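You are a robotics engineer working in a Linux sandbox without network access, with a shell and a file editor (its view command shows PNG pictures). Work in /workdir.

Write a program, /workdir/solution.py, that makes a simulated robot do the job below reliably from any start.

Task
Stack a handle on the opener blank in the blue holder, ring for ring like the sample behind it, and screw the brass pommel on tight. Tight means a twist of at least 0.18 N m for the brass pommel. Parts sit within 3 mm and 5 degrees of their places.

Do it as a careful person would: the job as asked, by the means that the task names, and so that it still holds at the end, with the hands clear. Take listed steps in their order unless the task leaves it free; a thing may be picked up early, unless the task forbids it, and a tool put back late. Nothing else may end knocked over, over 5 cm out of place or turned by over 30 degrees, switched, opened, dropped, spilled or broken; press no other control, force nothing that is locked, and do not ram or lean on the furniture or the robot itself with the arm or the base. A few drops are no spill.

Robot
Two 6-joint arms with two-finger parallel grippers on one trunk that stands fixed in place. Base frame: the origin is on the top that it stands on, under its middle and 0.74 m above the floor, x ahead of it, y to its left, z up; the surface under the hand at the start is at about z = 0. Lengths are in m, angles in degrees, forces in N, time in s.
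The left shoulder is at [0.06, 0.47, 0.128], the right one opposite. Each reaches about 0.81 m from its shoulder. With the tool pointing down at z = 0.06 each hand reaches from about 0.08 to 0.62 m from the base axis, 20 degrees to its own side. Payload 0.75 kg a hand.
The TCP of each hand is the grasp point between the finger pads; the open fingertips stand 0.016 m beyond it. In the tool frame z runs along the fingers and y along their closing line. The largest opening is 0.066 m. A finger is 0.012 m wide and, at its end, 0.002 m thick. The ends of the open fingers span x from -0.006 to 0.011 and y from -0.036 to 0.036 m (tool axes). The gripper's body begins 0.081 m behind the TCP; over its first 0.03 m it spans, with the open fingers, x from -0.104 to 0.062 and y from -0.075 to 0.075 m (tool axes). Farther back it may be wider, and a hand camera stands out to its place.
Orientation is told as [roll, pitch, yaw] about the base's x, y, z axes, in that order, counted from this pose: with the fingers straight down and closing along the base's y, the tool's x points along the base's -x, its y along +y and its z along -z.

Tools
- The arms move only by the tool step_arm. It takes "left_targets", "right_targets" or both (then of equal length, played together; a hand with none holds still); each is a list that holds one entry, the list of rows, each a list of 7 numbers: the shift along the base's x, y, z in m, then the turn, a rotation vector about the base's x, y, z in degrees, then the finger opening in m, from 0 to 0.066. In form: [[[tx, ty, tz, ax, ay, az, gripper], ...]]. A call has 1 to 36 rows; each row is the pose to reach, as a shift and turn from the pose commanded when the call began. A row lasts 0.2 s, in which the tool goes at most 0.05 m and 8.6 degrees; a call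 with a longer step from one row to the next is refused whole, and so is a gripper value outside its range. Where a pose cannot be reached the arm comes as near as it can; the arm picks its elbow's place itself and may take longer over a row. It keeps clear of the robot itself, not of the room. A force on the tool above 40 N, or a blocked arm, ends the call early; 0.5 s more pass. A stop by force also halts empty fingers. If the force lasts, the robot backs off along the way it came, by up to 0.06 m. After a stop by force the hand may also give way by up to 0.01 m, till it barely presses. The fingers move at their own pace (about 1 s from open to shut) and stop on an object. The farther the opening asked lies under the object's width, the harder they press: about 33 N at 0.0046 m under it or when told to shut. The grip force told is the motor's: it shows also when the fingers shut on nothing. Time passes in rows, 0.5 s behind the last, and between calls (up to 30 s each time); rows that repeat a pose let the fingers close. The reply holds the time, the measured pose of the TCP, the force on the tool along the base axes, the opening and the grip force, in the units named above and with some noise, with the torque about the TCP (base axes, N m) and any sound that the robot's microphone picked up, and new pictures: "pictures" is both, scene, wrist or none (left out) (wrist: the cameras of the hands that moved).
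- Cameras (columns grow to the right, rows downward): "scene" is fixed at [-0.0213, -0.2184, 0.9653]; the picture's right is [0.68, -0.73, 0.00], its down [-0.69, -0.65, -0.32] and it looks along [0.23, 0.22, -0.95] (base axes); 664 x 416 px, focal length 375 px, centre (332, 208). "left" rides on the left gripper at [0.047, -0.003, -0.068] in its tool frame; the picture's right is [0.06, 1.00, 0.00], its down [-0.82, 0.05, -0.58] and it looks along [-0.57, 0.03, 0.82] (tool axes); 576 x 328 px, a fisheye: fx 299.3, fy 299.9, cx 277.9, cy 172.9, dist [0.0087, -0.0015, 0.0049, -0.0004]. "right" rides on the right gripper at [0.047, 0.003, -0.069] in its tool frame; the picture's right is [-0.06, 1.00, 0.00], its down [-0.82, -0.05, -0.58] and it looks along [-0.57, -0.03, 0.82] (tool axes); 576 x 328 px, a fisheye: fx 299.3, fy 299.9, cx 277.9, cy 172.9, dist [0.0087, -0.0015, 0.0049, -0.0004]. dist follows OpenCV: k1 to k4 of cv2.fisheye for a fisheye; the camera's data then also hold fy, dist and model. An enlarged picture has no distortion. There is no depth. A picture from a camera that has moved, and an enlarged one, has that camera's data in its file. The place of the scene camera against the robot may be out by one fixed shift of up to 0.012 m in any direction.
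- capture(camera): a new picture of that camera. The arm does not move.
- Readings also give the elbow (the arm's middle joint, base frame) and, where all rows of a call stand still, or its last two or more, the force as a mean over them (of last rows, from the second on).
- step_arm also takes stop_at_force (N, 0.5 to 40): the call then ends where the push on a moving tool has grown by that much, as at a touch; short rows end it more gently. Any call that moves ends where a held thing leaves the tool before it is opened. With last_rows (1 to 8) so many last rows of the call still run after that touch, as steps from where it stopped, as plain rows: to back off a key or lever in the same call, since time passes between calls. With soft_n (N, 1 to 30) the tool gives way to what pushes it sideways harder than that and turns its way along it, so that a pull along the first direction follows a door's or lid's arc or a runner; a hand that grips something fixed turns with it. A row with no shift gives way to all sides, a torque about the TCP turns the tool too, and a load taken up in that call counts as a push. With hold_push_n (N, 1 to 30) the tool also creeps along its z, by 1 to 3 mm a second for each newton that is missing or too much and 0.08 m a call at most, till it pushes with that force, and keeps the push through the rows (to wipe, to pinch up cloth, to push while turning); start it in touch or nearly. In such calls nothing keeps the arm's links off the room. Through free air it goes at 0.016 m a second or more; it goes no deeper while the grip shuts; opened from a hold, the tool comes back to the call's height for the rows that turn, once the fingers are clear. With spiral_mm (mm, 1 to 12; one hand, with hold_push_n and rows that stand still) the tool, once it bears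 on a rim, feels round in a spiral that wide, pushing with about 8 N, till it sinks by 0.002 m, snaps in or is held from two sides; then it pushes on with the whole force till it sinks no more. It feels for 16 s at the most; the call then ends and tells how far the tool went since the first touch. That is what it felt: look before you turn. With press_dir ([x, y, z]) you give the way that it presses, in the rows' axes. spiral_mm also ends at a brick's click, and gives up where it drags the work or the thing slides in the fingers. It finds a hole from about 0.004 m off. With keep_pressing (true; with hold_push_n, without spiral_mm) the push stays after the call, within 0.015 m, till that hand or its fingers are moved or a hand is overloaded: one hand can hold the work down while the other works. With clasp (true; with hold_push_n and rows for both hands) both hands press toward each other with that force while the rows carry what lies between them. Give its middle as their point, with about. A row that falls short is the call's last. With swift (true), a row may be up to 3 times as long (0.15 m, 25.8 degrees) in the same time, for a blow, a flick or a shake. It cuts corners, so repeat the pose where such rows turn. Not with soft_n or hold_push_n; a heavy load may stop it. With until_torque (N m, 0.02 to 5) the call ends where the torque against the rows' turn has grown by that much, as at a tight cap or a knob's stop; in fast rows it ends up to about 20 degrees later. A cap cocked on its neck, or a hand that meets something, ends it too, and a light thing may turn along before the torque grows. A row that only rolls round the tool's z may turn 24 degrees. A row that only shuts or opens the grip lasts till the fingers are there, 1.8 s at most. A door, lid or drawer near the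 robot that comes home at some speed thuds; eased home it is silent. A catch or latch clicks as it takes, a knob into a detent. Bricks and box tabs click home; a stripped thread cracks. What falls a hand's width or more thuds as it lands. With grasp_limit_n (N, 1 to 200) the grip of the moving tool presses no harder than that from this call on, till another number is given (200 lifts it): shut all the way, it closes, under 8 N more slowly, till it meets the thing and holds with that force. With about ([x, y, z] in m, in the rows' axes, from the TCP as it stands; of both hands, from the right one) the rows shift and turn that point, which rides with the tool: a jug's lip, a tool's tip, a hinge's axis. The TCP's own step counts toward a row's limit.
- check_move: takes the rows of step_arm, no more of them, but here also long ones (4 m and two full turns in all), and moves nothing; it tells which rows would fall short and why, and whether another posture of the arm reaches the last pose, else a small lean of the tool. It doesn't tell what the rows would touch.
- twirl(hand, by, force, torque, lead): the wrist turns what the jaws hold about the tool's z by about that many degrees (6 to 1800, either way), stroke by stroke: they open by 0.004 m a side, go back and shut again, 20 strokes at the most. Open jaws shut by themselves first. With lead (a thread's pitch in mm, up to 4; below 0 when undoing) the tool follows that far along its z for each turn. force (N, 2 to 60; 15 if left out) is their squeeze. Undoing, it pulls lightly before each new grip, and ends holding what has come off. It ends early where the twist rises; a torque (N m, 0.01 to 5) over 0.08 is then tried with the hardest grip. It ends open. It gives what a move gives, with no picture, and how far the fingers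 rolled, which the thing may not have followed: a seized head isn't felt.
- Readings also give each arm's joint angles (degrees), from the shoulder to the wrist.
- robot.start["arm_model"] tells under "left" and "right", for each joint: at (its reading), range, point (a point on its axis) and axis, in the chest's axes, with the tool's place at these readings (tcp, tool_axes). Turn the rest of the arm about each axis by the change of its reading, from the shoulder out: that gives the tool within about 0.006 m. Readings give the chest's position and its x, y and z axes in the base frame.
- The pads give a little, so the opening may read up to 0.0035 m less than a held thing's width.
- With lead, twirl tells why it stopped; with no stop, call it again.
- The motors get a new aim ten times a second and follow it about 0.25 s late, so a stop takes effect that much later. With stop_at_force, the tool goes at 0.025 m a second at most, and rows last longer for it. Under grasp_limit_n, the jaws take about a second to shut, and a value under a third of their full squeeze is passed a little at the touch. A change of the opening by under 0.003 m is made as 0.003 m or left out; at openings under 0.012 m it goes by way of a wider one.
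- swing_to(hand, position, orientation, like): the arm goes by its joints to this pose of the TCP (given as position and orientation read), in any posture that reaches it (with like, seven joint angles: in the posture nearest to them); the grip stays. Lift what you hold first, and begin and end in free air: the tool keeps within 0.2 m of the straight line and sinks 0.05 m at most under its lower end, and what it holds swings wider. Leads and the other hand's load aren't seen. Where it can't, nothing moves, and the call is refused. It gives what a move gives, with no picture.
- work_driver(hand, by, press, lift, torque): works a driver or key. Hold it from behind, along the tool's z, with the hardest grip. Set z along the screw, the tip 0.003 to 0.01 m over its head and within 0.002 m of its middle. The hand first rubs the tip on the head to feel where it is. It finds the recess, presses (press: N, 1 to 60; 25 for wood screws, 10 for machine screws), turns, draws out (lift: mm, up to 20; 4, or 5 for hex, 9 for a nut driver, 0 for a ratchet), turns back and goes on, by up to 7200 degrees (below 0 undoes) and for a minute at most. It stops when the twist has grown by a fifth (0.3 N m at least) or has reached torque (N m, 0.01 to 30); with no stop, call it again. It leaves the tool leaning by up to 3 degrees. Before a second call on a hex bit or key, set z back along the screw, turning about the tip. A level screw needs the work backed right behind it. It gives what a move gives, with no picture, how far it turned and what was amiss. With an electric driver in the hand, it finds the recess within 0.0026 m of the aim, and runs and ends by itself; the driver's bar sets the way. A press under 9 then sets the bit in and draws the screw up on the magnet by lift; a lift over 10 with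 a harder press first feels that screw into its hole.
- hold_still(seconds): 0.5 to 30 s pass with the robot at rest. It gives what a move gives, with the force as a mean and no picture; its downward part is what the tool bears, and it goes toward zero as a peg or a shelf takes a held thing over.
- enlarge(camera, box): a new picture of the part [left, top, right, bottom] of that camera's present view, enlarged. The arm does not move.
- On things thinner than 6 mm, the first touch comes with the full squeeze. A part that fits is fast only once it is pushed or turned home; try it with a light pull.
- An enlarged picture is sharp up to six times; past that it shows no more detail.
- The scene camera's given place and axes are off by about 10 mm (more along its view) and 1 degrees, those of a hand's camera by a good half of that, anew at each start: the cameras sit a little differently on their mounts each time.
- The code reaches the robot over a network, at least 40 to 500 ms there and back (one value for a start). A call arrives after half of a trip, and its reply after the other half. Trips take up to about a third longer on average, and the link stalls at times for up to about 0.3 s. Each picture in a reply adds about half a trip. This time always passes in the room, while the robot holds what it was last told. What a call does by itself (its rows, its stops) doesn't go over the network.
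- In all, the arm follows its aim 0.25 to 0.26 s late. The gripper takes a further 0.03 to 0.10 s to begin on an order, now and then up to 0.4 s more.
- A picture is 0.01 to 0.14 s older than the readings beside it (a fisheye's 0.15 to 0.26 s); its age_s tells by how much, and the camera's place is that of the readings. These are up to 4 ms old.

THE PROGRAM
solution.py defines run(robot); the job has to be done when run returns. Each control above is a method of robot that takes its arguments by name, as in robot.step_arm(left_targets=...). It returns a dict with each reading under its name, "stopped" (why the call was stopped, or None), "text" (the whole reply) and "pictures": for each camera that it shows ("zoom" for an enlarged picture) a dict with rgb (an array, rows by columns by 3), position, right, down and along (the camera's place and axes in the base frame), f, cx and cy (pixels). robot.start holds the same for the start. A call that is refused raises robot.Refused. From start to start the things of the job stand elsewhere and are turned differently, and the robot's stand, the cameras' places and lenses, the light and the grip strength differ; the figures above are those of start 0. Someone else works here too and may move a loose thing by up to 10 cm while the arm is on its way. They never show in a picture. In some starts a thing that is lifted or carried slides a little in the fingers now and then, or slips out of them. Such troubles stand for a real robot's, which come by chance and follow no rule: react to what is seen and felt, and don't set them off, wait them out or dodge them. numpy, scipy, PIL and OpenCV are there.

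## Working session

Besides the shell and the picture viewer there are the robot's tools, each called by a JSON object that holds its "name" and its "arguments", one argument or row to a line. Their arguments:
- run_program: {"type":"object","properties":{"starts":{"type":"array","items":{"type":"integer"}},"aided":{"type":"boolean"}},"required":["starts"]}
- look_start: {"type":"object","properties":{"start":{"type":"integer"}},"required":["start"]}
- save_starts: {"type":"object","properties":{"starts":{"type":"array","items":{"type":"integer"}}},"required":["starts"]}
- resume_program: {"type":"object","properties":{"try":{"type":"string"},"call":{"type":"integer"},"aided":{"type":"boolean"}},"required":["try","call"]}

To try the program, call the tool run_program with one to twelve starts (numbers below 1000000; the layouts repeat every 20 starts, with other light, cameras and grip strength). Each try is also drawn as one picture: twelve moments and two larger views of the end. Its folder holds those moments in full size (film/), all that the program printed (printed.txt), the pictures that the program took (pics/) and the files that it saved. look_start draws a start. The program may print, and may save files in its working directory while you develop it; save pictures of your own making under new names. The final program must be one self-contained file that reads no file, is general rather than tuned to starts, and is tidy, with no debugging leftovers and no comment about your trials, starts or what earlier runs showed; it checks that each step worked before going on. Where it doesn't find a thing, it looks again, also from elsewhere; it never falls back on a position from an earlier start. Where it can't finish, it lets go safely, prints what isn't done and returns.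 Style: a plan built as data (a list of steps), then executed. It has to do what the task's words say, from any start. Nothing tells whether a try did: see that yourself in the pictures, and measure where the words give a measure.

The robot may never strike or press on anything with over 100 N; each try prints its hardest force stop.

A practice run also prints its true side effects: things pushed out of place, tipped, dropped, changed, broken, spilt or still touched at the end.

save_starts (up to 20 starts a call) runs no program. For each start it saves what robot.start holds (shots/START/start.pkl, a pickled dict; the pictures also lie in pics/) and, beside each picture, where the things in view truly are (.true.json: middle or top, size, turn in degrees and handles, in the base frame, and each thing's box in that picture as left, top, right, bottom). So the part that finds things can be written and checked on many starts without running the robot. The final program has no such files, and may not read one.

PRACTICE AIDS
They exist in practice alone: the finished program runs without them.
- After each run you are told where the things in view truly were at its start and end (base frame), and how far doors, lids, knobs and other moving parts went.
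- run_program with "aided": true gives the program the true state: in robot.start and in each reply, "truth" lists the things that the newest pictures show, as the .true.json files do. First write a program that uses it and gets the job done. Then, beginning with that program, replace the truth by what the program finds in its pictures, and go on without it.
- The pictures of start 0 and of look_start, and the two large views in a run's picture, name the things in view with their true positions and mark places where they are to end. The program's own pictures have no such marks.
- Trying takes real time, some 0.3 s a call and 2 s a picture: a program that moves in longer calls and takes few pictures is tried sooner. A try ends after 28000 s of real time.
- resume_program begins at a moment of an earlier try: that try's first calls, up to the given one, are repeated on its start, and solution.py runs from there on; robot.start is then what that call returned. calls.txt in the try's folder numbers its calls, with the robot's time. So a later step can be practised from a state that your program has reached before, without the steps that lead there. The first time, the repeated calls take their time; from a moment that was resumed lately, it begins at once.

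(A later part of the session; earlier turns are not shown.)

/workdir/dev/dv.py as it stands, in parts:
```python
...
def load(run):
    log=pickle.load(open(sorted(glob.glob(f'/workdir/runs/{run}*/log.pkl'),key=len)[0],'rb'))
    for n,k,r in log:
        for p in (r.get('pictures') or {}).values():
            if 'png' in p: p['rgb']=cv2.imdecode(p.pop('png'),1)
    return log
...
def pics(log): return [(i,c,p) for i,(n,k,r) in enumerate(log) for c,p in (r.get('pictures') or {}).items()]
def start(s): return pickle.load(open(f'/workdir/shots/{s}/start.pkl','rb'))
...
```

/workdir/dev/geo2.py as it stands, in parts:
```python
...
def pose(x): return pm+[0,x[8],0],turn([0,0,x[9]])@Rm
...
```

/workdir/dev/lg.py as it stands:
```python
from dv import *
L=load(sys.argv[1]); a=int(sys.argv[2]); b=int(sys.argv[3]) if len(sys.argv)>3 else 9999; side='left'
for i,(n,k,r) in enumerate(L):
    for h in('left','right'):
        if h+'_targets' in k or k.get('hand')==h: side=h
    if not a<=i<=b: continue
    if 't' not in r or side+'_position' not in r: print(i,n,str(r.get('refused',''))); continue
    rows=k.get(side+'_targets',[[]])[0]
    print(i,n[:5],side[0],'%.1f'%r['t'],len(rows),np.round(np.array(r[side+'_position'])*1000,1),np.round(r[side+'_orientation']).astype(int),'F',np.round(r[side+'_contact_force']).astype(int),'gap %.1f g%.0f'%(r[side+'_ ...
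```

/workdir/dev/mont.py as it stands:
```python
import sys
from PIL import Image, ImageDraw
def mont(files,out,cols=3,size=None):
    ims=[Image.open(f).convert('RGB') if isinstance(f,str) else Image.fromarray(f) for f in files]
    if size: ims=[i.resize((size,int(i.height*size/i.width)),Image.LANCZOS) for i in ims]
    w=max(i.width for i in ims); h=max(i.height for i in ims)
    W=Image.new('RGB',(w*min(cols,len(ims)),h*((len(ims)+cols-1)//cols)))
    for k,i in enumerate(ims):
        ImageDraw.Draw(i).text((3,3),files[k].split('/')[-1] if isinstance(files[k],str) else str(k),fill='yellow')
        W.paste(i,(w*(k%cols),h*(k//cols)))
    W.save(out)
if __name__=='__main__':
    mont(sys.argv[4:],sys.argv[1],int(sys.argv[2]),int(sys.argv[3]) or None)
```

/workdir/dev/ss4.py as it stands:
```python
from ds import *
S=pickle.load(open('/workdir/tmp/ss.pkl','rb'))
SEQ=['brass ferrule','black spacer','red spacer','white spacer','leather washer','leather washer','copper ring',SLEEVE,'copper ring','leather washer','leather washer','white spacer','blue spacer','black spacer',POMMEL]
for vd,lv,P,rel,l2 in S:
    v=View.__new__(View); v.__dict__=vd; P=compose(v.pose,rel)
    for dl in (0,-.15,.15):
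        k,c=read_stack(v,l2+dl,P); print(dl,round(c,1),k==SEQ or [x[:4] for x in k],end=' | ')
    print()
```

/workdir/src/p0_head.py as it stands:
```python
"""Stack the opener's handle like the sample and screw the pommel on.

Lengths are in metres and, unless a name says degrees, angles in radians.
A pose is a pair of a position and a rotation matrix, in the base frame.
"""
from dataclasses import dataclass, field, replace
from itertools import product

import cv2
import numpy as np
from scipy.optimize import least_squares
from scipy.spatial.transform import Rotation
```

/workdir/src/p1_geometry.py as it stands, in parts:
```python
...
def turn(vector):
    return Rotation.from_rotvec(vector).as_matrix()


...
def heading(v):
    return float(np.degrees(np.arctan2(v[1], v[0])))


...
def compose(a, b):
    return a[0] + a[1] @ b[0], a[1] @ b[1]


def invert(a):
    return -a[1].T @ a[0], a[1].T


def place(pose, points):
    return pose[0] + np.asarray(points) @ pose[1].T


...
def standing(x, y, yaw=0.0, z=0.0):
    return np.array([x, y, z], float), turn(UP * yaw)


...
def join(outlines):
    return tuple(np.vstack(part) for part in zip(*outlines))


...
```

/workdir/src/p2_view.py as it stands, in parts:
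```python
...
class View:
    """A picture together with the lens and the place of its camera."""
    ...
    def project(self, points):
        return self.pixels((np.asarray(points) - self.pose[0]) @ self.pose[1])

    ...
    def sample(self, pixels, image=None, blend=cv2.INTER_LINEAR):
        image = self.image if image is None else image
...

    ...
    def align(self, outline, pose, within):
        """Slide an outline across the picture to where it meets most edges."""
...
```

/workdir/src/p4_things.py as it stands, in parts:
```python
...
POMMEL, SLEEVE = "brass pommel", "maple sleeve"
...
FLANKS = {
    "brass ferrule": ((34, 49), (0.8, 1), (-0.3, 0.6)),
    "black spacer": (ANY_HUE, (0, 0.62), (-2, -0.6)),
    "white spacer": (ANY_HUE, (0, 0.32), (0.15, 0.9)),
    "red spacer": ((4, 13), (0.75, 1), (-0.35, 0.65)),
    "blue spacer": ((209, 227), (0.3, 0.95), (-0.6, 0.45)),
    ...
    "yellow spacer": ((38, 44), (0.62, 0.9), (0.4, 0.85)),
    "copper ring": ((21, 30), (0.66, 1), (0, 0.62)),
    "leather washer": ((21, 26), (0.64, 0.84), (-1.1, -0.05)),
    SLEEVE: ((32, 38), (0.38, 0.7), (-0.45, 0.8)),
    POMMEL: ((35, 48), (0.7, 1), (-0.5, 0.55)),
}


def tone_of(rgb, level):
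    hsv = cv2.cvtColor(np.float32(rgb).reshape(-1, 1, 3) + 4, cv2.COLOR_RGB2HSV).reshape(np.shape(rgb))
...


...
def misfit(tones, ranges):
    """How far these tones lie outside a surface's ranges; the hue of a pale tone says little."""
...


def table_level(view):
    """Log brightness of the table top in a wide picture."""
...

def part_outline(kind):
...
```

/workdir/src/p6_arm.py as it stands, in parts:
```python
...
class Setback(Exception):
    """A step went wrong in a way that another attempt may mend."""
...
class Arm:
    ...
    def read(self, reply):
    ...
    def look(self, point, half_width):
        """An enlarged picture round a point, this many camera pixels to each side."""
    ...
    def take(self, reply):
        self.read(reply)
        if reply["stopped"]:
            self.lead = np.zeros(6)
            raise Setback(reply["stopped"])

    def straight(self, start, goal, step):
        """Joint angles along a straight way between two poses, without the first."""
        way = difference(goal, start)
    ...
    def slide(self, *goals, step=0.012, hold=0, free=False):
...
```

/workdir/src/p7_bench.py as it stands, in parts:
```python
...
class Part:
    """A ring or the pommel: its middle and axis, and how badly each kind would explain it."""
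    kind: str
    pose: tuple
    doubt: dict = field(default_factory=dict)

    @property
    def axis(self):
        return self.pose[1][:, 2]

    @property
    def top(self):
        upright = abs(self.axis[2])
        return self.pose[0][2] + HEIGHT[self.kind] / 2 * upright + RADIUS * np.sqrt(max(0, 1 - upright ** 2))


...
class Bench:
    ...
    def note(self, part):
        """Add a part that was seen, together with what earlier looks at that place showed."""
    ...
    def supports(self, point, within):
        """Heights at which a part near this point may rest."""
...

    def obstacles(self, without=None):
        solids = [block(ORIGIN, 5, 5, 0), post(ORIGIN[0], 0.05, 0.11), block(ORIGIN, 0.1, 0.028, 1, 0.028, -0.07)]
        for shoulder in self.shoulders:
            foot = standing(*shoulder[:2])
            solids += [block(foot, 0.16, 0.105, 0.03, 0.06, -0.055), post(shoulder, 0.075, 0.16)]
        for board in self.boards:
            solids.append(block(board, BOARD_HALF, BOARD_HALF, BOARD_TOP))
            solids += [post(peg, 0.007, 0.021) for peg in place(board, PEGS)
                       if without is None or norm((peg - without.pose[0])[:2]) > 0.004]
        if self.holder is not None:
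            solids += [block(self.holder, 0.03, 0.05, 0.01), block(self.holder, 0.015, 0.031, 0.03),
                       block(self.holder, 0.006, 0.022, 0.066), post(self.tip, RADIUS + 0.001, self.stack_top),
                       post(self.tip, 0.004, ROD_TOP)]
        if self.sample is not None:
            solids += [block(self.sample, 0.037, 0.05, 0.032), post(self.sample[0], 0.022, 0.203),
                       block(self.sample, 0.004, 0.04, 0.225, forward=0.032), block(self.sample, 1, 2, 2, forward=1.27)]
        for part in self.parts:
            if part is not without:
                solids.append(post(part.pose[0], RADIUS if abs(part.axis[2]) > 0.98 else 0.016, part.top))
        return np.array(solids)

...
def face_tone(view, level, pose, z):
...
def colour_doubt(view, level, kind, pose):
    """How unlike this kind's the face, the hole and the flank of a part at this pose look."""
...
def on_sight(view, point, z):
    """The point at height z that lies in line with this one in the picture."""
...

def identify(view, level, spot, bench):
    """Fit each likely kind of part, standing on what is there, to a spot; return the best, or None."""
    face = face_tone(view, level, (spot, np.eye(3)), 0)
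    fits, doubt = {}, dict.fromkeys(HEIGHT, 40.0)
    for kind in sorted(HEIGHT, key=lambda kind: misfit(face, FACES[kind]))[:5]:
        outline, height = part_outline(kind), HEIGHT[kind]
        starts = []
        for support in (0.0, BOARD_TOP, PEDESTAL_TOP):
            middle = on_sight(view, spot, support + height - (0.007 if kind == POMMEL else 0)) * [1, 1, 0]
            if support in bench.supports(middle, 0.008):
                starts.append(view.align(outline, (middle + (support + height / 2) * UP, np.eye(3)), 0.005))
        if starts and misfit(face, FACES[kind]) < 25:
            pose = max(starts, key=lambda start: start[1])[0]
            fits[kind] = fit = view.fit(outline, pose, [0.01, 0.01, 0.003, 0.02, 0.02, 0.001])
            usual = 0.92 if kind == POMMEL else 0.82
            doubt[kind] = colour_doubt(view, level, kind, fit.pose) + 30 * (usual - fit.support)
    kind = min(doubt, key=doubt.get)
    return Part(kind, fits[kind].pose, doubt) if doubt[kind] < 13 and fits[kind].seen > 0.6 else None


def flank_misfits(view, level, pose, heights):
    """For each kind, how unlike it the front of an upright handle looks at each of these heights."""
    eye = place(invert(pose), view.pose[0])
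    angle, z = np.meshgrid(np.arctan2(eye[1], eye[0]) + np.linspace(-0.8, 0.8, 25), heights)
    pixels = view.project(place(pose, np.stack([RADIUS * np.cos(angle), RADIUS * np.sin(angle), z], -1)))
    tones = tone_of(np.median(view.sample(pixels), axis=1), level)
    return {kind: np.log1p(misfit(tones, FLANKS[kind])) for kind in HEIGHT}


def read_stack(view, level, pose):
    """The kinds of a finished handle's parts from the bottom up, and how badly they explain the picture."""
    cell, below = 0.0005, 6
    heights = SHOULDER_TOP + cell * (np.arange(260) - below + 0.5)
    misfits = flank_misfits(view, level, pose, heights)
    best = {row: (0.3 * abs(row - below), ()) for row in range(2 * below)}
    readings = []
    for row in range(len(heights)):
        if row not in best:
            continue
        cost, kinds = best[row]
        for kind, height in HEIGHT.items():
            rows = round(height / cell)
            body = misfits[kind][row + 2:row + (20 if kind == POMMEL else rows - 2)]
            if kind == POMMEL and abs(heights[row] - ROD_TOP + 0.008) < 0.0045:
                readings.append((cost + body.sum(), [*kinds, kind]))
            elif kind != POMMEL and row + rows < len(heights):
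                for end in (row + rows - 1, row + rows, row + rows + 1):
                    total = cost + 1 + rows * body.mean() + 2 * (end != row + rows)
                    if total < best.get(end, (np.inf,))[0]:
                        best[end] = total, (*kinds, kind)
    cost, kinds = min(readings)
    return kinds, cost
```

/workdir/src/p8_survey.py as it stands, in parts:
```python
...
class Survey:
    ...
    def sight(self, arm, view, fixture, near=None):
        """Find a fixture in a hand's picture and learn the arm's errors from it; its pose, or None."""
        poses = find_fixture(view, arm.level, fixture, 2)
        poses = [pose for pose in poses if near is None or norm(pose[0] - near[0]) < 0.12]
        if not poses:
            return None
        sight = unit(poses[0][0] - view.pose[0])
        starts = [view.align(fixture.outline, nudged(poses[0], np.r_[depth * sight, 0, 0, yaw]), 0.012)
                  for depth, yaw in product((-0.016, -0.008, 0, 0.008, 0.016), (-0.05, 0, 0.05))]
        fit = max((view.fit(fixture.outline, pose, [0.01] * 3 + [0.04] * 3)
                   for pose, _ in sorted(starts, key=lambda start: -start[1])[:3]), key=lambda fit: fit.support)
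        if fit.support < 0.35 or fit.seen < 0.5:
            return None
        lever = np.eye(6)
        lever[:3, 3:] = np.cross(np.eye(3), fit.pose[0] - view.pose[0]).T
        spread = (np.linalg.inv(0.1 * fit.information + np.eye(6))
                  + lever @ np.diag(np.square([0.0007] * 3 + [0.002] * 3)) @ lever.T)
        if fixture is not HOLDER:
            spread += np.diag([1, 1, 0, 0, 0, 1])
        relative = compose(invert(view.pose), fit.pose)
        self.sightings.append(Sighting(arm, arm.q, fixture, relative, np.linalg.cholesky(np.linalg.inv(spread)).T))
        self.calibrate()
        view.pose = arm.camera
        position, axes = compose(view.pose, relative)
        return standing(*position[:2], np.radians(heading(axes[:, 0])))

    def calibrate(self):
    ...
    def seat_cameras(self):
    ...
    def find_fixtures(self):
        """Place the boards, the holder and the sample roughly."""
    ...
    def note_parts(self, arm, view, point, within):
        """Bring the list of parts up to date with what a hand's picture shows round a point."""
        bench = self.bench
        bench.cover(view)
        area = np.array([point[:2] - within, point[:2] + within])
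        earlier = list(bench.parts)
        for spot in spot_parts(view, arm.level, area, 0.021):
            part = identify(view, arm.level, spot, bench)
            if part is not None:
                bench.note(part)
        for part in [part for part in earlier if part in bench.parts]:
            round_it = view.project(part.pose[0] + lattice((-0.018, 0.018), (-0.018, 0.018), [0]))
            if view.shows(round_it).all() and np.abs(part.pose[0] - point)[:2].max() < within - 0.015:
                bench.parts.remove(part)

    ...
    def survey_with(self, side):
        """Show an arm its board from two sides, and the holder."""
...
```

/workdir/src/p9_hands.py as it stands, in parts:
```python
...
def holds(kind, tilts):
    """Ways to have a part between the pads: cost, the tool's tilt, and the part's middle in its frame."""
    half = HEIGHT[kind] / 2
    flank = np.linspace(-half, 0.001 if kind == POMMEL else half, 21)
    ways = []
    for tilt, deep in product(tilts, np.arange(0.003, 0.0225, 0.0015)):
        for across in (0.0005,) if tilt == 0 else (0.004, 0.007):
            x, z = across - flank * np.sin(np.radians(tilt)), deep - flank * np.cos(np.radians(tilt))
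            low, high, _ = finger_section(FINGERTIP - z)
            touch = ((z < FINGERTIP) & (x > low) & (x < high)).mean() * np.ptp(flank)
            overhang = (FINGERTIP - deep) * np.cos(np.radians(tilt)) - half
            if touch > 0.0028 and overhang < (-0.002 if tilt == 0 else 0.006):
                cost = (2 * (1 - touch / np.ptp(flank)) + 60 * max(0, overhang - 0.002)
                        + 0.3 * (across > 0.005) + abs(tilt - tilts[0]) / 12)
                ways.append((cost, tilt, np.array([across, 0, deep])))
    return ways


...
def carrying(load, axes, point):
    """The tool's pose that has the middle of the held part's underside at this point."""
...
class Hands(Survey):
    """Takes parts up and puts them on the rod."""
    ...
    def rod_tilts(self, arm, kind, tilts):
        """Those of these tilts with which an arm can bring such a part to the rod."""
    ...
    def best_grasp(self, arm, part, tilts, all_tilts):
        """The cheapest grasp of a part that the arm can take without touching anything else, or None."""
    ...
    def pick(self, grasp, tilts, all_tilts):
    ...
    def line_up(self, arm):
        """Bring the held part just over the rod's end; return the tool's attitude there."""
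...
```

```bash
cd /workdir; cat > dev/ss5.py <<'E'
from ds import *
S=pickle.load(open('/workdir/tmp/ss.pkl','rb')); ims=[]
SEQ=['brass ferrule','black spacer','red spacer','white spacer','leather washer','leather washer','copper ring',SLEEVE,'copper ring','leather washer','leather washer','white spacer','blue spacer','black spacer',POMMEL]
for vd,lv,P,rel,l2 in S:
    v=View.__new__(View); v.__dict__=vd; P=compose(v.pose,rel)
    e=place(invert(P),v.pose[0]); A,Z=np.meshgrid(np.arctan2(e[1],e[0])+np.linspace(-1.4,1.4,130),np.linspace(.205,.07,700))
    ims.append(v.sample(v.project(place(P,np.stack([.013*np.cos(A),.013*np.sin(A),Z],-1)))).astype(np.uint8))
    a=np.arctan2(e[1],e[0])+np.linspace(-.8,.8,17); z0=.0755; out=[]
    for i,k in enumerate(SEQ):
        A,Z=np.meshgrid(a,z0+np.linspace(.0015,min(HEIGHT[k]-.0015,.009 if k==POMMEL else 1),6)); z0+=HEIGHT[k]
        t=tone_of(np.median(v.sample(v.project(place(P,np.stack([.013*np.cos(A),.013*np.sin(A),Z],-1)))),(0,1)),l2)
        if i in(3,4,5,6,7,8,9,10): out.append('%s %2.0f %.2f %5.2f'%(k[:2],*t))
    print(' | '.join(out))
cv2.imwrite('/workdir/tmp/m.png',np.hstack(ims)[...,::-1])
E
python3 dev/ss5.py
```

```text
wh 32 0.04  0.73 | le 24 0.72 -0.11 | le 24 0.72 -0.10 | co 29 0.81 -0.02 | ma 36 0.40  0.69 | co 30 0.84  0.05 | le 24 0.72 -0.15 | le 24 0.72 -0.16
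wh 34 0.09  0.64 | le 23 0.77 -0.34 | le 24 0.78 -0.33 | co 29 0.87 -0.07 | ma 35 0.48  0.60 | co 29 0.88  0.04 | le 23 0.77 -0.30 | le 23 0.77 -0.28
wh 25 0.10  0.86 | le 23 0.75 -0.03 | le 22 0.76  0.00 | co 27 0.87  0.06 | ma 32 0.49  0.81 | co 28 0.89  0.17 | le 22 0.76 -0.06 | le 22 0.74 -0.10
wh 63 0.02  0.68 | le 24 0.69 -0.18 | le 24 0.70 -0.17 | co 28 0.83  0.04 | ma 37 0.39  0.62 | co 29 0.83  0.07 | le 25 0.70 -0.18 | le 25 0.69 -0.24
wh 26 0.08  0.53 | le 22 0.74 -0.33 | le 23 0.76 -0.31 | co 30 0.86 -0.01 | ma 33 0.45  0.50 | co 29 0.87  0.02 | le 23 0.76 -0.26 | le 24 0.76 -0.28
wh 37 0.11  0.68 | le 24 0.79 -0.12 | le 24 0.80 -0.11 | co 29 0.91  0.11 | ma 33 0.45  0.65 | co 27 0.91  0.18 | le 24 0.79 -0.09 | le 24 0.80 -0.11
wh 30 0.14  0.85 | le 22 0.76  0.01 | le 23 0.78  0.00 | co 27 0.92  0.34 | ma 33 0.52  0.81 | co 28 0.90  0.26 | le 23 0.78 -0.00 | le 23 0.77 -0.05
wh 41 0.04  0.68 | le 24 0.71 -0.12 | le 23 0.72 -0.14 | co 29 0.87  0.10 | ma 35 0.39  0.61 | co 27 0.83  0.14 | le 24 0.71 -0.17 | le 24 0.72 -0.24
wh 59 0.04  0.67 | le 24 0.70 -0.23 | le 25 0.71 -0.23 | co 29 0.86  0.11 | ma 38 0.44  0.62 | co 30 0.85  0.09 | le 24 0.72 -0.21 | le 24 0.73 -0.25
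wh  0 0.00  0.73 | le 23 0.68 -0.14 | le 23 0.70 -0.13 | co 28 0.83  0.00 | ma 35 0.40  0.65 | co 29 0.83  0.06 | le 23 0.70 -0.20 | le 22 0.69 -0.23
wh 36 0.11  0.73 | le 25 0.76 -0.17 | le 24 0.79 -0.16 | co 28 0.91  0.14 | ma 35 0.50  0.68 | co 29 0.91  0.12 | le 24 0.79 -0.14 | le 24 0.77 -0.15
```

View /workdir/tmp/m.png

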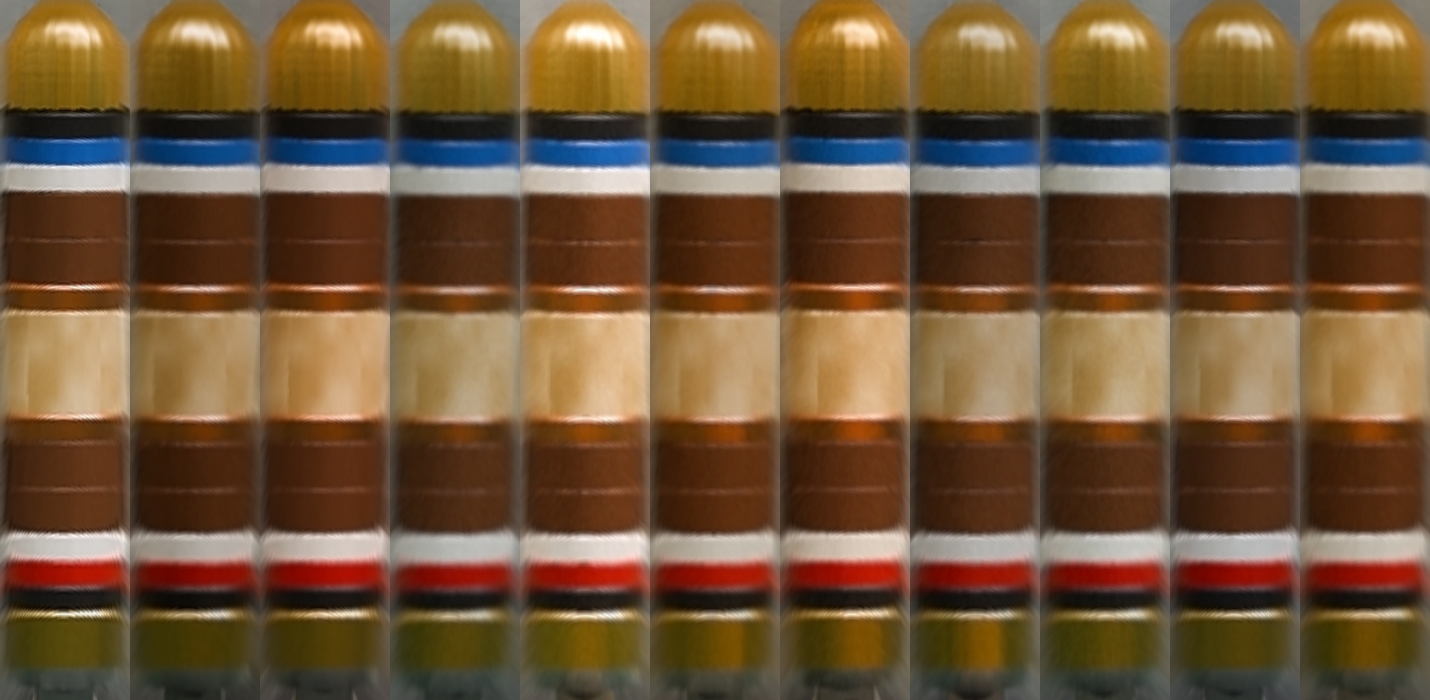

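```bash
cd /workdir; python3 - <<'E'
s=open('src/p4_things.py').read()
s=s.replace('''    POMMEL: ((35, 48), (0.7, 1), (-0.5, 0.55)),
}
''','''    POMMEL: ((35, 48), (0.7, 1), (-0.5, 0.55)),
}
# High above the table, copper mirrors its green.
STACKED_FLANKS = {**FLANKS, "copper ring": ((27, 31), (0.82, 1), (-0.05, 0.45))}
''')
s=s.replace('"copper ring": ((21, 30), (0.66, 1), (0, 0.62)),','"copper ring": ((21, 28), (0.62, 0.92), (0.15, 0.62)),')
s=s.replace('(-1.1, -0.05)),','(-1.1, 0)),')
open('src/p4_things.py','w').write(s)
s=open('src/p7_bench.py').read()
s=s.replace("np.log1p(misfit(tones, FLANKS[kind]))","np.log1p(misfit(tones, STACKED_FLANKS[kind]))")
s=s.replace("""    cost, kinds = min(readings)
    return kinds, cost
""","""    return min(readings)
""").replace('''"""The kinds of a finished handle's parts from the bottom up, and how badly they explain the picture."""''','''"""The likeliest reading of a finished handle: its doubt, and its parts' kinds from the bottom up."""''').replace("[*kinds, kind]))","(*kinds, kind)))")
open('src/p7_bench.py','w').write(s)
s=open('dev/ss4.py').read()
s=s.replace("k,c=read_stack","c,k=read_stack").replace("k==SEQ","list(k)==SEQ").replace("(0,-.15,.15)","(0,-.15,.15,-.3,.3)")
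open('dev/ss4.py','w').write(s)
E
python3 dev/ss4.py
```

```text
0 21.9 True | -0.15 42.5 True | 0.15 33.3 True | -0.3 229.3 True | 0.3 78.8 True | 
0 24.2 True | -0.15 24.8 True | 0.15 53.8 True | -0.3 74.8 True | 0.3 103.9 True | 
0 25.3 True | -0.15 160.8 True | 0.15 23.7 True | -0.3 344.5 ['bras', 'blac', 'red ', 'whit', 'copp', 'copp', 'copp', 'copp', 'mapl', 'copp', 'leat', 'leat', 'whit', 'blue', 'blac', 'bras'] | 0.3 56.5 True | 
0 42.9 True | -0.15 47.0 True | 0.15 51.9 True | -0.3 168.1 True | 0.3 92.4 ['bras', 'blac', 'red ', 'whit', 'blac', 'leat', 'leat', 'whit', 'mapl', 'leat', 'leat', 'whit', 'blue', 'blac', 'bras'] | 
0 22.0 True | -0.15 21.8 True | 0.15 39.4 True | -0.3 34.7 True | 0.3 88.1 True | 
0 22.6 True | -0.15 36.8 True | 0.15 22.7 True | -0.3 217.0 ['bras', 'blac', 'red ', 'whit', 'copp', 'copp', 'copp', 'copp', 'mapl', 'copp', 'leat', 'copp', 'copp', 'whit', 'blue', 'blac', 'bras'] | 0.3 36.4 True | 
0 27.5 True | -0.15 180.2 True | 0.15 25.5 True | -0.3 361.6 ['bras', 'blac', 'red ', 'whit', 'copp', 'copp', 'copp', 'copp', 'mapl', 'copp', 'copp', 'copp', 'copp', 'whit', 'blue', 'blac', 'bras'] | 0.3 26.9 True | 
0 25.4 True | -0.15 33.0 True | 0.15 26.6 True | -0.3 171.2 True | 0.3 43.3 True | 
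0 31.9 True | -0.15 32.0 True | 0.15 32.3 True | -0.3 118.4 True | 0.3 72.3 True | 
0 26.1 True | -0.15 31.5 True | 0.15 32.1 True | -0.3 181.9 True | 0.3 80.5 True | 
0 22.5 True | -0.15 27.0 True | 0.15 22.2 True | -0.3 200.4 True | 0.3 38.1 True | 
```

```bash
cd /workdir; cp -r src tmp/src_v1; python3 - <<'E'
def sub(f,a,b,n=1):
    s=open(f).read(); assert s.count(a)>=1,(f,a); open(f,'w').write(s.replace(a,b))
sub('src/p0_head.py','from itertools import product','from functools import lru_cache\nfrom itertools import product')

# ---- bench: level and tumbled parts
f='src/p7_bench.py'
sub(f,'''    @property
    def top(self):''','''    @property
    def level(self):
        return (self.axis[2] if self.kind == POMMEL else abs(self.axis[2])) > 0.995

    @property
    def top(self):''')
sub(f,"RADIUS if abs(part.axis[2]) > 0.98 else 0.016","RADIUS if part.level else 0.016")
sub(f,'''    def obstacles(self, without=None):''','''    def resting_height(self, kind, centre):
        """The height nearest this one at which the middle of a level part may be."""
        heights = np.array(self.supports(centre, 0.006)) + HEIGHT[kind] / 2
        return heights[np.abs(heights - centre[2]).argmin()]

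    def obstacles(self, without=None):''')
s=open(f).read()
a=s.index('def identify('); b=s.index('def flank_misfits')
s=s[:a]+'''def fit_doubt(view, level, kind, fit):
    usual = 0.92 if kind == POMMEL else 0.82
    return colour_doubt(view, level, kind, fit.pose) + 30 * (usual - fit.support) + 30 * (fit.seen < 0.6)


def identify(view, level, spot, bench):
    """Fit each likely kind of part, standing level on what is there, to a spot; return the best, or None."""
    face = face_tone(view, level, (spot, np.eye(3)), 0)
    fits, doubt = {}, dict.fromkeys(HEIGHT, 40.0)
    for kind in sorted(HEIGHT, key=lambda kind: misfit(face, FACES[kind]))[:5]:
        outline, height = part_outline(kind), HEIGHT[kind]
        starts = []
        for support in (0.0, BOARD_TOP, PEDESTAL_TOP):
            middle = on_sight(view, spot, support + height - (0.007 if kind == POMMEL else 0)) * [1, 1, 0]
            if support in bench.supports(middle, 0.008):
                starts.append(view.align(outline, (middle + (support + height / 2) * UP, np.eye(3)), 0.005))
        if starts and misfit(face, FACES[kind]) < 25:
            pose = max(starts, key=lambda start: start[1])[0]
            fits[kind] = view.fit(outline, pose, [0.01, 0.01, 0.003, 0.02, 0.02, 0.001])
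            doubt[kind] = fit_doubt(view, level, kind, fits[kind])
    kind = min(doubt, key=doubt.get)
    return Part(kind, (fits[kind].pose[0], np.eye(3)), doubt) if doubt[kind] < 13 else None


def fit_any_way_up(view, level, kind, centre, within):
    """The fit of a part near this place that is least in doubt, however it lies, and that doubt."""
    outline = part_outline(kind)
    cones = [(0, 1), (21, 8), (43, 10), (66, 12), (90, 16)] + [(115, 12), (145, 8), (180, 1)] * (kind == POMMEL)
    starts = [view.align(outline, (centre, turn(UP * 2 * np.pi * k / count) @ turn([0, np.radians(tilt), 0])), within)
              for tilt, count in cones for k in range(count)]
    fits = [view.fit(outline, pose, [0.01] * 3 + [0.2] * 3) for pose, _ in sorted(starts, key=lambda start: -start[1])[:6]]
    return min(((fit, fit_doubt(view, level, kind, fit)) for fit in fits), key=lambda pair: pair[1])


'''+s[b:]
open(f,'w').write(s)

# ---- survey
f='src/p8_survey.py'
sub(f,'''        view.pose = arm.camera
        position, axes = compose(view.pose, relative)
        return standing(*position[:2], np.radians(heading(axes[:, 0])))
''','''        position, axes = compose(arm.camera, relative)
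        pose = standing(*position[:2], np.radians(heading(axes[:, 0])))
        view.pose = compose(pose, invert(relative))
        return pose
''')
sub(f,'''"""Find a fixture in a hand's picture and learn the arm's errors from it; its pose, or None."""''',
'''"""Find a fixture in a hand's picture, and from it the arm's errors and the picture's pose; or None."""''')
sub(f,'''            if part is not None:
                bench.note(part)
''','''            if part is not None:
                part.pose = on_sight(view, part.pose[0], bench.resting_height(part.kind, part.pose[0])), part.pose[1]
                bench.note(part)
''')
sub('src/p6_arm.py','''            raise Setback(reply["stopped"])
''','''            raise Setback(reply["stopped"])
        if self.load is not None and self.gap < 0.02:
            raise Setback(f"the {self.load.kind} has left the fingers")
''')
E
cat > dev/t3.py <<'E'

def run(robot):
    J=Hands(robot); J.holds={(POMMEL,(0,)):holds(POMMEL,(0,))}
    J.seat_cameras(); J.find_fixtures()
    for side in('left','right'): J.survey_with(side)
    arm,view=J.face(J.bench.sample,0); J.bench.sample=J.sight(arm,view,SAMPLE,J.bench.sample) or J.bench.sample
    print(read_stack(view,table_level(view),J.bench.sample))
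    G=[g for arm in J.arms if J.rod_tilts(arm,POMMEL,(0,)) for p in J.bench.parts if p.kind==POMMEL for g in [J.best_grasp(arm,p,(0,),(0,))] if g]
    g=min(G,key=lambda g:g.cost); arm=g.arm
    J.pick(g,(0,),(0,))
    axes=J.line_up(arm); print(arm.load.pose[0],arm.load.axis)
    arm.slide(carrying(arm.load,axes,J.bench.tip-0.003*UP),step=0.003,hold=1)
    arm.look(J.bench.tip,90)
    for by in (360,1800,1800):
        r=robot.twirl(hand=arm.side,by=by,force=15,torque=0.25,lead=1); print(r['text']); arm.read(r)
        arm.look(J.bench.tip,90)
E
sed -i 's/for across in (0.0005,) if tilt == 0/for across in (0.0015,) if tilt == 0/' src/p9_hands.py
dev/build.sh dev/t3.py dev/rec.py; python3 - <<'E'
import sys; sys.path.insert(0,'/workdir/dev')
from dv import *
for w in holds(POMMEL,(0,)): print(w)
E
```

```text
1553 solution.py
(np.float64(0.4761904761904763), 0, array([0.0015, 0.    , 0.009 ]))
(np.float64(0.7619047619047619), 0, array([0.0015, 0.    , 0.0105]))
(np.float64(1.047619047619048), 0, array([0.0015, 0.    , 0.012 ]))
(np.float64(1.3333333333333335), 0, array([0.0015, 0.    , 0.0135]))
```

{"name": "run_program", "arguments": {
  "starts": [2,3]
}}

```text
start 2: the program ran to its end; ended at 163 s after 40 calls; force stops 0; side effects: none; picture: runs/011_start2/film.png
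truly, at the start (base frame, m): brass ferrule middle [0.105, 0.188, 0.023], turned -88.0 degrees; black spacer middle [0.104, -0.165, 0.02], turned -89.0 degrees; red spacer middle [0.049, 0.127, 0.02], turned -88.0 degrees; white spacer middle [0.164, -0.28, 0.02], turned -89.0 degrees; leather washer middle [0.161, 0.248, 0.022], turned -88.0 degrees; leather washer middle [0.106, -0.281, 0.022], turned -89.0 degrees; copper ring middle [0.045, 0.243, 0.02], turned -88.0 degrees; maple sleeve middle [0.077, -0.035, 0.01], turned -89.0 degrees; copper ring middle [0.162, -0.164, 0.02], turned -89.0 degrees; leather washer middle [0.165, 0.132, 0.022], turned -88.0 degrees; leather washer middle [0.22, -0.163, 0.022], turned -89.0 degrees; white spacer middle [0.105, -0.223, 0.02], turned -89.0 degrees; blue spacer middle [0.103, 0.245, 0.02], turned -88.0 degrees; black spacer middle [0.163, 0.19, 0.02], turned -88.0 degrees; brass pommel middle [0.167, -0.251, 0.018], turned 70.0 degrees; yellow spacer middle [0.222, -0.279, 0.02], turned -89.0 degrees
truly, at the end (base frame, m): brass ferrule middle [0.105, 0.188, 0.023], turned -88.0 degrees; black spacer middle [0.104, -0.165, 0.02], turned -89.0 degrees; red spacer middle [0.049, 0.127, 0.02], turned -88.0 degrees; white spacer middle [0.164, -0.28, 0.02], turned -89.0 degrees; leather washer middle [0.161, 0.248, 0.022], turned -88.0 degrees; leather washer middle [0.106, -0.281, 0.022], turned -89.0 degrees; copper ring middle [0.045, 0.243, 0.02], turned -88.0 degrees; maple sleeve middle [0.077, -0.035, 0.01], turned -89.0 degrees; copper ring middle [0.162, -0.164, 0.02], turned -89.0 degrees; leather washer middle [0.165, 0.132, 0.022], turned -88.0 degrees; leather washer middle [0.22, -0.163, 0.022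], turned -89.0 degrees; white spacer middle [0.105, -0.223, 0.02], turned -89.0 degrees; blue spacer middle [0.103, 0.245, 0.02], turned -88.0 degrees; black spacer middle [0.163, 0.19, 0.02], turned -88.0 degrees; brass pommel middle [0.2, 0.0, 0.195], turned 170.0 degrees; opener blank middle [0.2, 0.0, 0.1], turned -90.0 degrees
783, 0.4688, 0.3149]
left_orientation: [-0.8, -1.1, 0.0]
left_contact_force: [0.5, -0.4, 0.9]
left_wrist_torque: [0.02, 0.0, 0.05]
left_finger_gap: 0.066
left_gripper_force: 0.1
left_joint angles: [-0.3, -24.7, 0.0, 97.4, 0.8, 106.3, -0.1]
left_elbow: [-0.011, 0.4699, 0.4251]
right_position: [0.1959, -0.0063, 0.2106]
right_orientation: [3.9, -5.2, -75.8]
right_contact_force: [2.3, 9.2, 7.1]
right_wrist_torque: [-0.17, 0.09, 0.03]
right_finger_gap: 0.0252
right_gripper_force: 15.4
right_joint angles: [76.1, 28.6, 0.0, 52.6, -5.9, 101.5, 150.6]
right_elbow: [0.1071, -0.28, 0.363]
chest position: [-0.0, -0.0002, 0.128]
chest axes: [[1.0, 0.0, 0.0], [0.0, 1.0, 0.0], [0.0, 0.0, 1.0]]
fingers rolled: 311.0
strokes: 5
stopped: the arm has no room for the strokes
t: 156.7
left_position: [0.2784, 0.4688, 0.3149]
left_orientation: [-0.8, -1.0, 0.0]
left_contact_force: [0.3, -0.4, 0.4]
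left_wrist_torque: [0.01, 0.02, 0.01]
left_finger_gap: 0.066
left_gripper_force: 0.2
left_joint angles: [-0.3, -24.7, 0.0, 97.4, 0.8, 106.3, -0.2]
left_elbow: [-0.011, 0.4699, 0.4251]
right_position: [0.1911, -0.0024, 0.2683]
right_orientation: [3.0, -5.9, -64.0]
right_contact_force: [-2.1, -8.6, -6.0]
right_wrist_torque: [0.17, -0.08, -0.01]
right_finger_gap: 0.0656
right_gripper_force: 0.1
right_joint angles: [76.8, 35.9, 0.0, 28.3, -6.9, 118.2, 137.5]
right_elbow: [0.1109, -0.252, 0.3358]
chest position: [-0.0, -0.0002, 0.128]
chest axes: [[1.0, 0.0, 0.0], [0.0, 1.0, 0.0], [0.0, 0.0, 1.0]]
stopped: the force on the tool changed by as much as was asked; the commanded pose is now the measured one
fingers rolled: 60.0
strokes: 1
t: 162.1
left_position: [0.2784, 0.4688, 0.3149]
left_orientation: [-0.8, -1.0, 0.0]
left_contact_force: [-0.3, 0.2, 0.5]
left_mean force: [-0.04, -0.06, -0.08]
left_wrist_torque: [0.01, 0.02, 0.0]
left_finger_gap: 0.066
left_gripper_force: 0.0
left_joint angles: [-0.3, -24.7, 0.0, 97.4, 0.8, 106.3, -0.2]
left_elbow: [-0.011, 0.4699, 0.4251]
right_position: [0.1909, -0.0026, 0.2694]
right_orientation: [3.1, -5.8, -64.0]
right_contact_force: [-1.5, -8.5, -6.1]
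right_mean force: [-1.45, -6.56, -5.41]
right_wrist_torque: [0.13, -0.06, -0.04]
right_finger_gap: 0.0
right_gripper_force: 3.9
right_joint angles: [76.8, 35.8, 0.0, 28.2, -6.9, 118.3, 137.5]
right_elbow: [0.1109, -0.252, 0.3358]
chest position: [-0.0, -0.0002, 0.128]
chest axes: [[1.0, 0.0, 0.0], [0.0, 1.0, 0.0], [0.0, 0.0, 1.0]]
fingers rolled: 0.0
strokes: 0
stopped: the jaws are shut, and hold nothing

start 3: the program ran to its end; ended at 270 s after 38 calls; force stops 0; side effects: none; picture: runs/011_start3/film.png
truly, at the start (base frame, m): brass ferrule middle [0.221, 0.128, 0.023], turned -68.0 degrees; black spacer middle [0.248, -0.211, 0.02], turned -112.0 degrees; red spacer middle [0.188, 0.052, 0.02], turned -68.0 degrees; white spacer middle [0.258, -0.34, 0.02], turned -112.0 degrees; leather washer middle [0.253, 0.203, 0.022], turned -68.0 degrees; leather washer middle [0.205, -0.319, 0.022], turned -112.0 degrees; copper ring middle [0.145, 0.16, 0.02], turned -68.0 degrees; maple sleeve middle [0.297, -0.022, 0.01], turned 79.0 degrees; copper ring middle [0.302, -0.233, 0.02], turned -112.0 degrees; leather washer middle [0.296, 0.095, 0.022], turned -68.0 degrees; leather washer middle [0.356, -0.254, 0.022], turned -112.0 degrees; white spacer middle [0.226, -0.265, 0.02], turned -112.0 degrees; blue spacer middle [0.199, 0.182, 0.02], turned -68.0 degrees; black spacer middle [0.275, 0.149, 0.02], turned -68.0 degrees; brass pommel middle [0.254, -0.387, 0.009], turned 82.0 degrees; opener blank middle [0.3, -0.1, 0.1], turned -90.0 degrees
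truly, at the end (base frame, m): brass ferrule middle [0.221, 0.128, 0.023], turned -68.0 degrees; black spacer middle [0.248, -0.211, 0.02], turned -112.0 degrees; red spacer middle [0.188, 0.052, 0.02], turned -68.0 degrees; white spacer middle [0.258, -0.34, 0.02], turned -112.0 degrees; leather washer middle [0.253, 0.203, 0.022], turned -68.0 degrees; leather washer middle [0.205, -0.319, 0.022], turned -112.0 degrees; copper ring middle [0.145, 0.16, 0.02], turned -68.0 degrees; maple sleeve middle [0.297, -0.022, 0.01], turned 79.0 degrees; copper ring middle [0.302, -0.233, 0.02], turned -112.0 degrees; leather washer middle [0.296, 0.095, 0.022], turned -68.0 degrees; leather washer middle [0.356, -0.254, 0.022], turned -112.0 degrees; white spacer middle [0.226, -0.265, 0.02], turned -112.0 degrees; blue spacer middle [0.199, 0.182, 0.02], turned -68.0 degrees; black spacer middle [0.275, 0.149, 0.02], turned -68.0 degrees; brass pommel middle [0.301, -0.1, 0.195], turned -129.0 degrees; opener blank middle [0.3, -0.1, 0.1], turned -90.0 degrees
-0.06221601 -0.99802147]
t: 126.7
left_position: [0.2804, 0.4696, 0.3171]
left_orientation: [-0.7, -1.2, 0.2]
left_contact_force: [-0.5, -0.6, 0.5]
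left_mean force: [-0.07, -0.11, 0.12]
left_wrist_torque: [0.03, 0.01, -0.01]
left_finger_gap: 0.0659
left_gripper_force: 0.0
left_joint angles: [-0.6, -24.4, 0.0, 96.7, 0.7, 106.5, -0.2]
left_elbow: [-0.009, 0.4689, 0.426]
right_position: [0.3086, -0.1072, 0.1797]
right_orientation: [5.1, -2.1, -117.3]
right_contact_force: [2.6, 5.9, 2.1]
right_mean force: [3.3, 5.67, 1.88]
right_wrist_torque: [-0.16, 0.0, -0.04]
right_finger_gap: 0.0659
right_gripper_force: 0.1
right_joint angles: [58.0, 17.2, 0.0, 76.3, -5.3, 88.1, 175.4]
right_elbow: [0.137, -0.3471, 0.3971]
chest position: [-0.0, 0.0001, 0.128]
chest axes: [[1.0, 0.0, 0.0], [0.0, 1.0, 0.0], [0.0, 0.0, 1.0]]
fingers rolled: 153.0
strokes: 5
t: 192.7
left_position: [0.2804, 0.4696, 0.3172]
left_orientation: [-0.7, -1.2, 0.2]
left_contact_force: [0.1, -0.8, -0.1]
left_mean force: [0.0, -0.01, -0.15]
left_wrist_torque: [0.04, 0.0, -0.01]
left_finger_gap: 0.0659
left_gripper_force: 0.1
left_joint angles: [-0.6, -24.4, 0.0, 96.7, 0.8, 106.5, -0.2]
left_elbow: [-0.0102, 0.469, 0.4259]
right_position: [0.3079, -0.1083, 0.1765]
right_orientation: [3.7, -3.2, -99.7]
right_contact_force: [2.4, 2.8, 0.7]
right_mean force: [1.81, 3.14, 0.28]
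right_wrist_torque: [0.12, 0.01, 0.0]
right_finger_gap: 0.0659
right_gripper_force: 0.0
right_joint angles: [57.7, 16.9, 0.0, 77.3, -4.6, 87.3, 157.5]
right_elbow: [0.1369, -0.3478, 0.3982]
chest position: [-0.0, 0.0001, 0.128]
chest axes: [[1.0, 0.0, 0.0], [0.0, 1.0, 0.0], [0.0, 0.0, 1.0]]
fingers rolled: 181.0
strokes: 4
t: 269.5
left_position: [0.2803, 0.4696, 0.3172]
left_orientation: [-0.7, -1.2, 0.2]
left_contact_force: [0.1, -0.4, 0.4]
left_mean force: [0.01, -0.04, -0.19]
left_wrist_torque: [0.01, 0.04, 0.03]
left_finger_gap: 0.0659
left_gripper_force: 0.2
left_joint angles: [-0.6, -24.4, 0.0, 96.7, 0.8, 106.5, -0.2]
left_elbow: [-0.0102, 0.469, 0.4259]
right_position: [0.3071, -0.1078, 0.1755]
right_orientation: [2.2, -3.6, -89.4]
right_contact_force: [2.2, 4.0, 1.8]
right_mean force: [3.12, 5.21, 2.71]
right_wrist_torque: [0.01, -0.01, -0.01]
right_finger_gap: 0.0657
right_gripper_force: 0.1
right_joint angles: [57.4, 17.1, 0.0, 77.2, -3.8, 87.4, 147.0]
right_elbow: [0.1381, -0.348, 0.397]
chest position: [-0.0, 0.0001, 0.128]
chest axes: [[1.0, 0.0, 0.0], [0.0, 1.0, 0.0], [0.0, 0.0, 1.0]]
fingers rolled: 246.0
strokes: 5
```

```bash
cd /workdir; python3 dev/lg.py 011_start2 22; python3 dev/lg.py 011_start3 20; head -3 runs/011_start2/printed.txt | cut -c1-400;  head -3 runs/011_start3/printed.txt | cut -c1-400; python3 - <<'E'
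import sys; sys.path.insert(0,'/workdir/dev')
from dv import *
ims=[]
for r in('011_start2','011_start3'):
    for i,c,p in pics(load(r))[-6:]:
        im=p['rgb'].copy(); cv2.putText(im,f'{i} {c}',(5,25),0,.8,(255,0,255),2); ims.append(im)
mont(ims,'/workdir/tmp/m.png',4,480)
E
```

```text
22 step_ r 48.8 1 [ 166.6 -255.2   32.2] [ 2  1 62] F [ 0 -2  4] gap 24.8 g26  []
23 step_ r 50.5 4 [ 165.2 -254.4   60.8] [ 2  1 62] F [ 0  0 -6] gap 24.8 g26  []
24 step_ r 54.7 16 [197.5   4.5 229. ] [  4  -1 124] F [ -3 -13  -6] gap 24.8 g26  []
25 enlarge 
26 step_ r 61.0 24 [211.9 -13.4 265.3] [ -2   7 -16] F [0 2 2] gap 24.8 g26  []
27 enlarge 
28 step_ r 66.8 21 [195.1   3.3 243.9] [  2   6 130] F [2 6 3] gap 24.8 g26  []
29 step_ r 69.2 8 [187.8  -2.3 260.2] [  3   6 165] F [1 1 1] gap 24.8 g26  []
30 enlarge 
31 step_ r 72.3 8 [198.3  -8.1 218.4] [  2   6 164] F [ 3 15  4] gap 24.8 g26  []
32 step_ r 73.5 1 [198.5  -5.7 216.8] [  2   6 164] F [ 4 15  5] gap 24.8 g26  []
33 step_ r 75.2 4 [197.   -4.8 210. ] [  2   6 164] F [1 2 8] gap 24.8 g26  []
34 enlarge 
35 twirl r 110.0 0 [195.9  -6.3 210.6] [  4  -5 -76] F [2 9 7] gap 25.2 g15 the arm has no room for the strokes []
36 enlarge 
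37 twirl r 156.7 0 [191.1  -2.4 268.3] [  3  -6 -64] F [-2 -9 -6] gap 65.6 g0 the force on the tool changed by as much as was asked; the commanded pose is now the measured one []
38 enlarge 
39 twirl r 162.1 0 [190.9  -2.6 269.4] [  3  -6 -64] F [-2 -8 -6] gap 0.0 g4 the jaws are shut, and hold nothing []
40 enlarge 
20 enlarge 
21 step_ r 43.9 6 [ 255.4 -389.3   24.8] [ 0  2 62] F [ 2 -1  4] gap 42.0 g0  []
22 step_ r 44.8 1 [ 255.3 -389.    22.4] [ 0  2 62] F [2 0 4] gap 42.0 g0  []
23 step_ r 46.3 1 [ 255.2 -389.    22. ] [ 0  2 62] F [ 3  0 12] gap 25.2 g25  []
24 step_ r 47.7 4 [ 255.1 -390.1   51.3] [ 0  2 62] F [ 0  0 -6] gap 25.2 g24  []
25 step_ r 51.2 14 [ 305.2 -105.1  252.4] [-2  2 57] F [ -6 -10  -7] gap 25.2 g24  []
26 enlarge 
27 step_ r 53.5 7 [ 302.7 -102.5  215.5] [-6  2 58] F [ 6 10  4] gap 25.2 g24  []
28 step_ r 54.3 1 [ 304.5 -104.   216. ] [-6  2 57] F [ 1  3 -4] gap 25.2 g24  []
29 step_ r 55.1 1 [ 304.8 -103.2  217.2] [-6  2 57] F [ 1  2 -3] gap 25.2 g24  []
30 step_ r 56.0 1 [ 302.7 -102.7  214.8] [-6  2 58] F [ 6 11  3] gap 25.2 g24  []
31 step_ r 57.2 3 [ 304.  -104.   210.6] [-6  2 57] F [ 6 10  3] gap 25.2 g24  []
32 enlarge 
33 twirl r 126.7 0 [ 308.6 -107.2  179.7] [   5   -2 -117] F [3 6 2] gap 65.9 g0  []
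34 enlarge 
35 twirl r 192.7 0 [ 307.9 -108.3  176.5] [   4   -3 -100] F [2 3 1] gap 65.9 g0  []
36 enlarge 
37 twirl r 269.5 0 [ 307.1 -107.8  175.5] [  2  -4 -89] F [2 4 2] gap 65.7 g0  []
38 enlarge 
(np.float32(24.73222), ('brass ferrule', 'black spacer', 'red spacer', 'white spacer', 'leather washer', 'leather washer', 'copper ring', 'maple sleeve', 'copper ring', 'leather washer', 'leather washer', 'white spacer', 'blue spacer', 'black spacer', 'brass pommel'))
[0.00198005 0.00020717 0.00962061] [ 0.14718719  0.01528613 -0.98899053]
t: 110.0
(np.float32(38.809284), ('brass ferrule', 'black spacer', 'red spacer', 'white spacer', 'leather washer', 'leather washer', 'copper ring', 'maple sleeve', 'copper ring', 'leather washer', 'leather washer', 'white spacer', 'blue spacer', 'black spacer', 'brass pommel'))
[ 0.0013482  -0.0002841   0.00942896] [ 0.00907322 -0.06221601 -0.99802147]
t: 126.7
```

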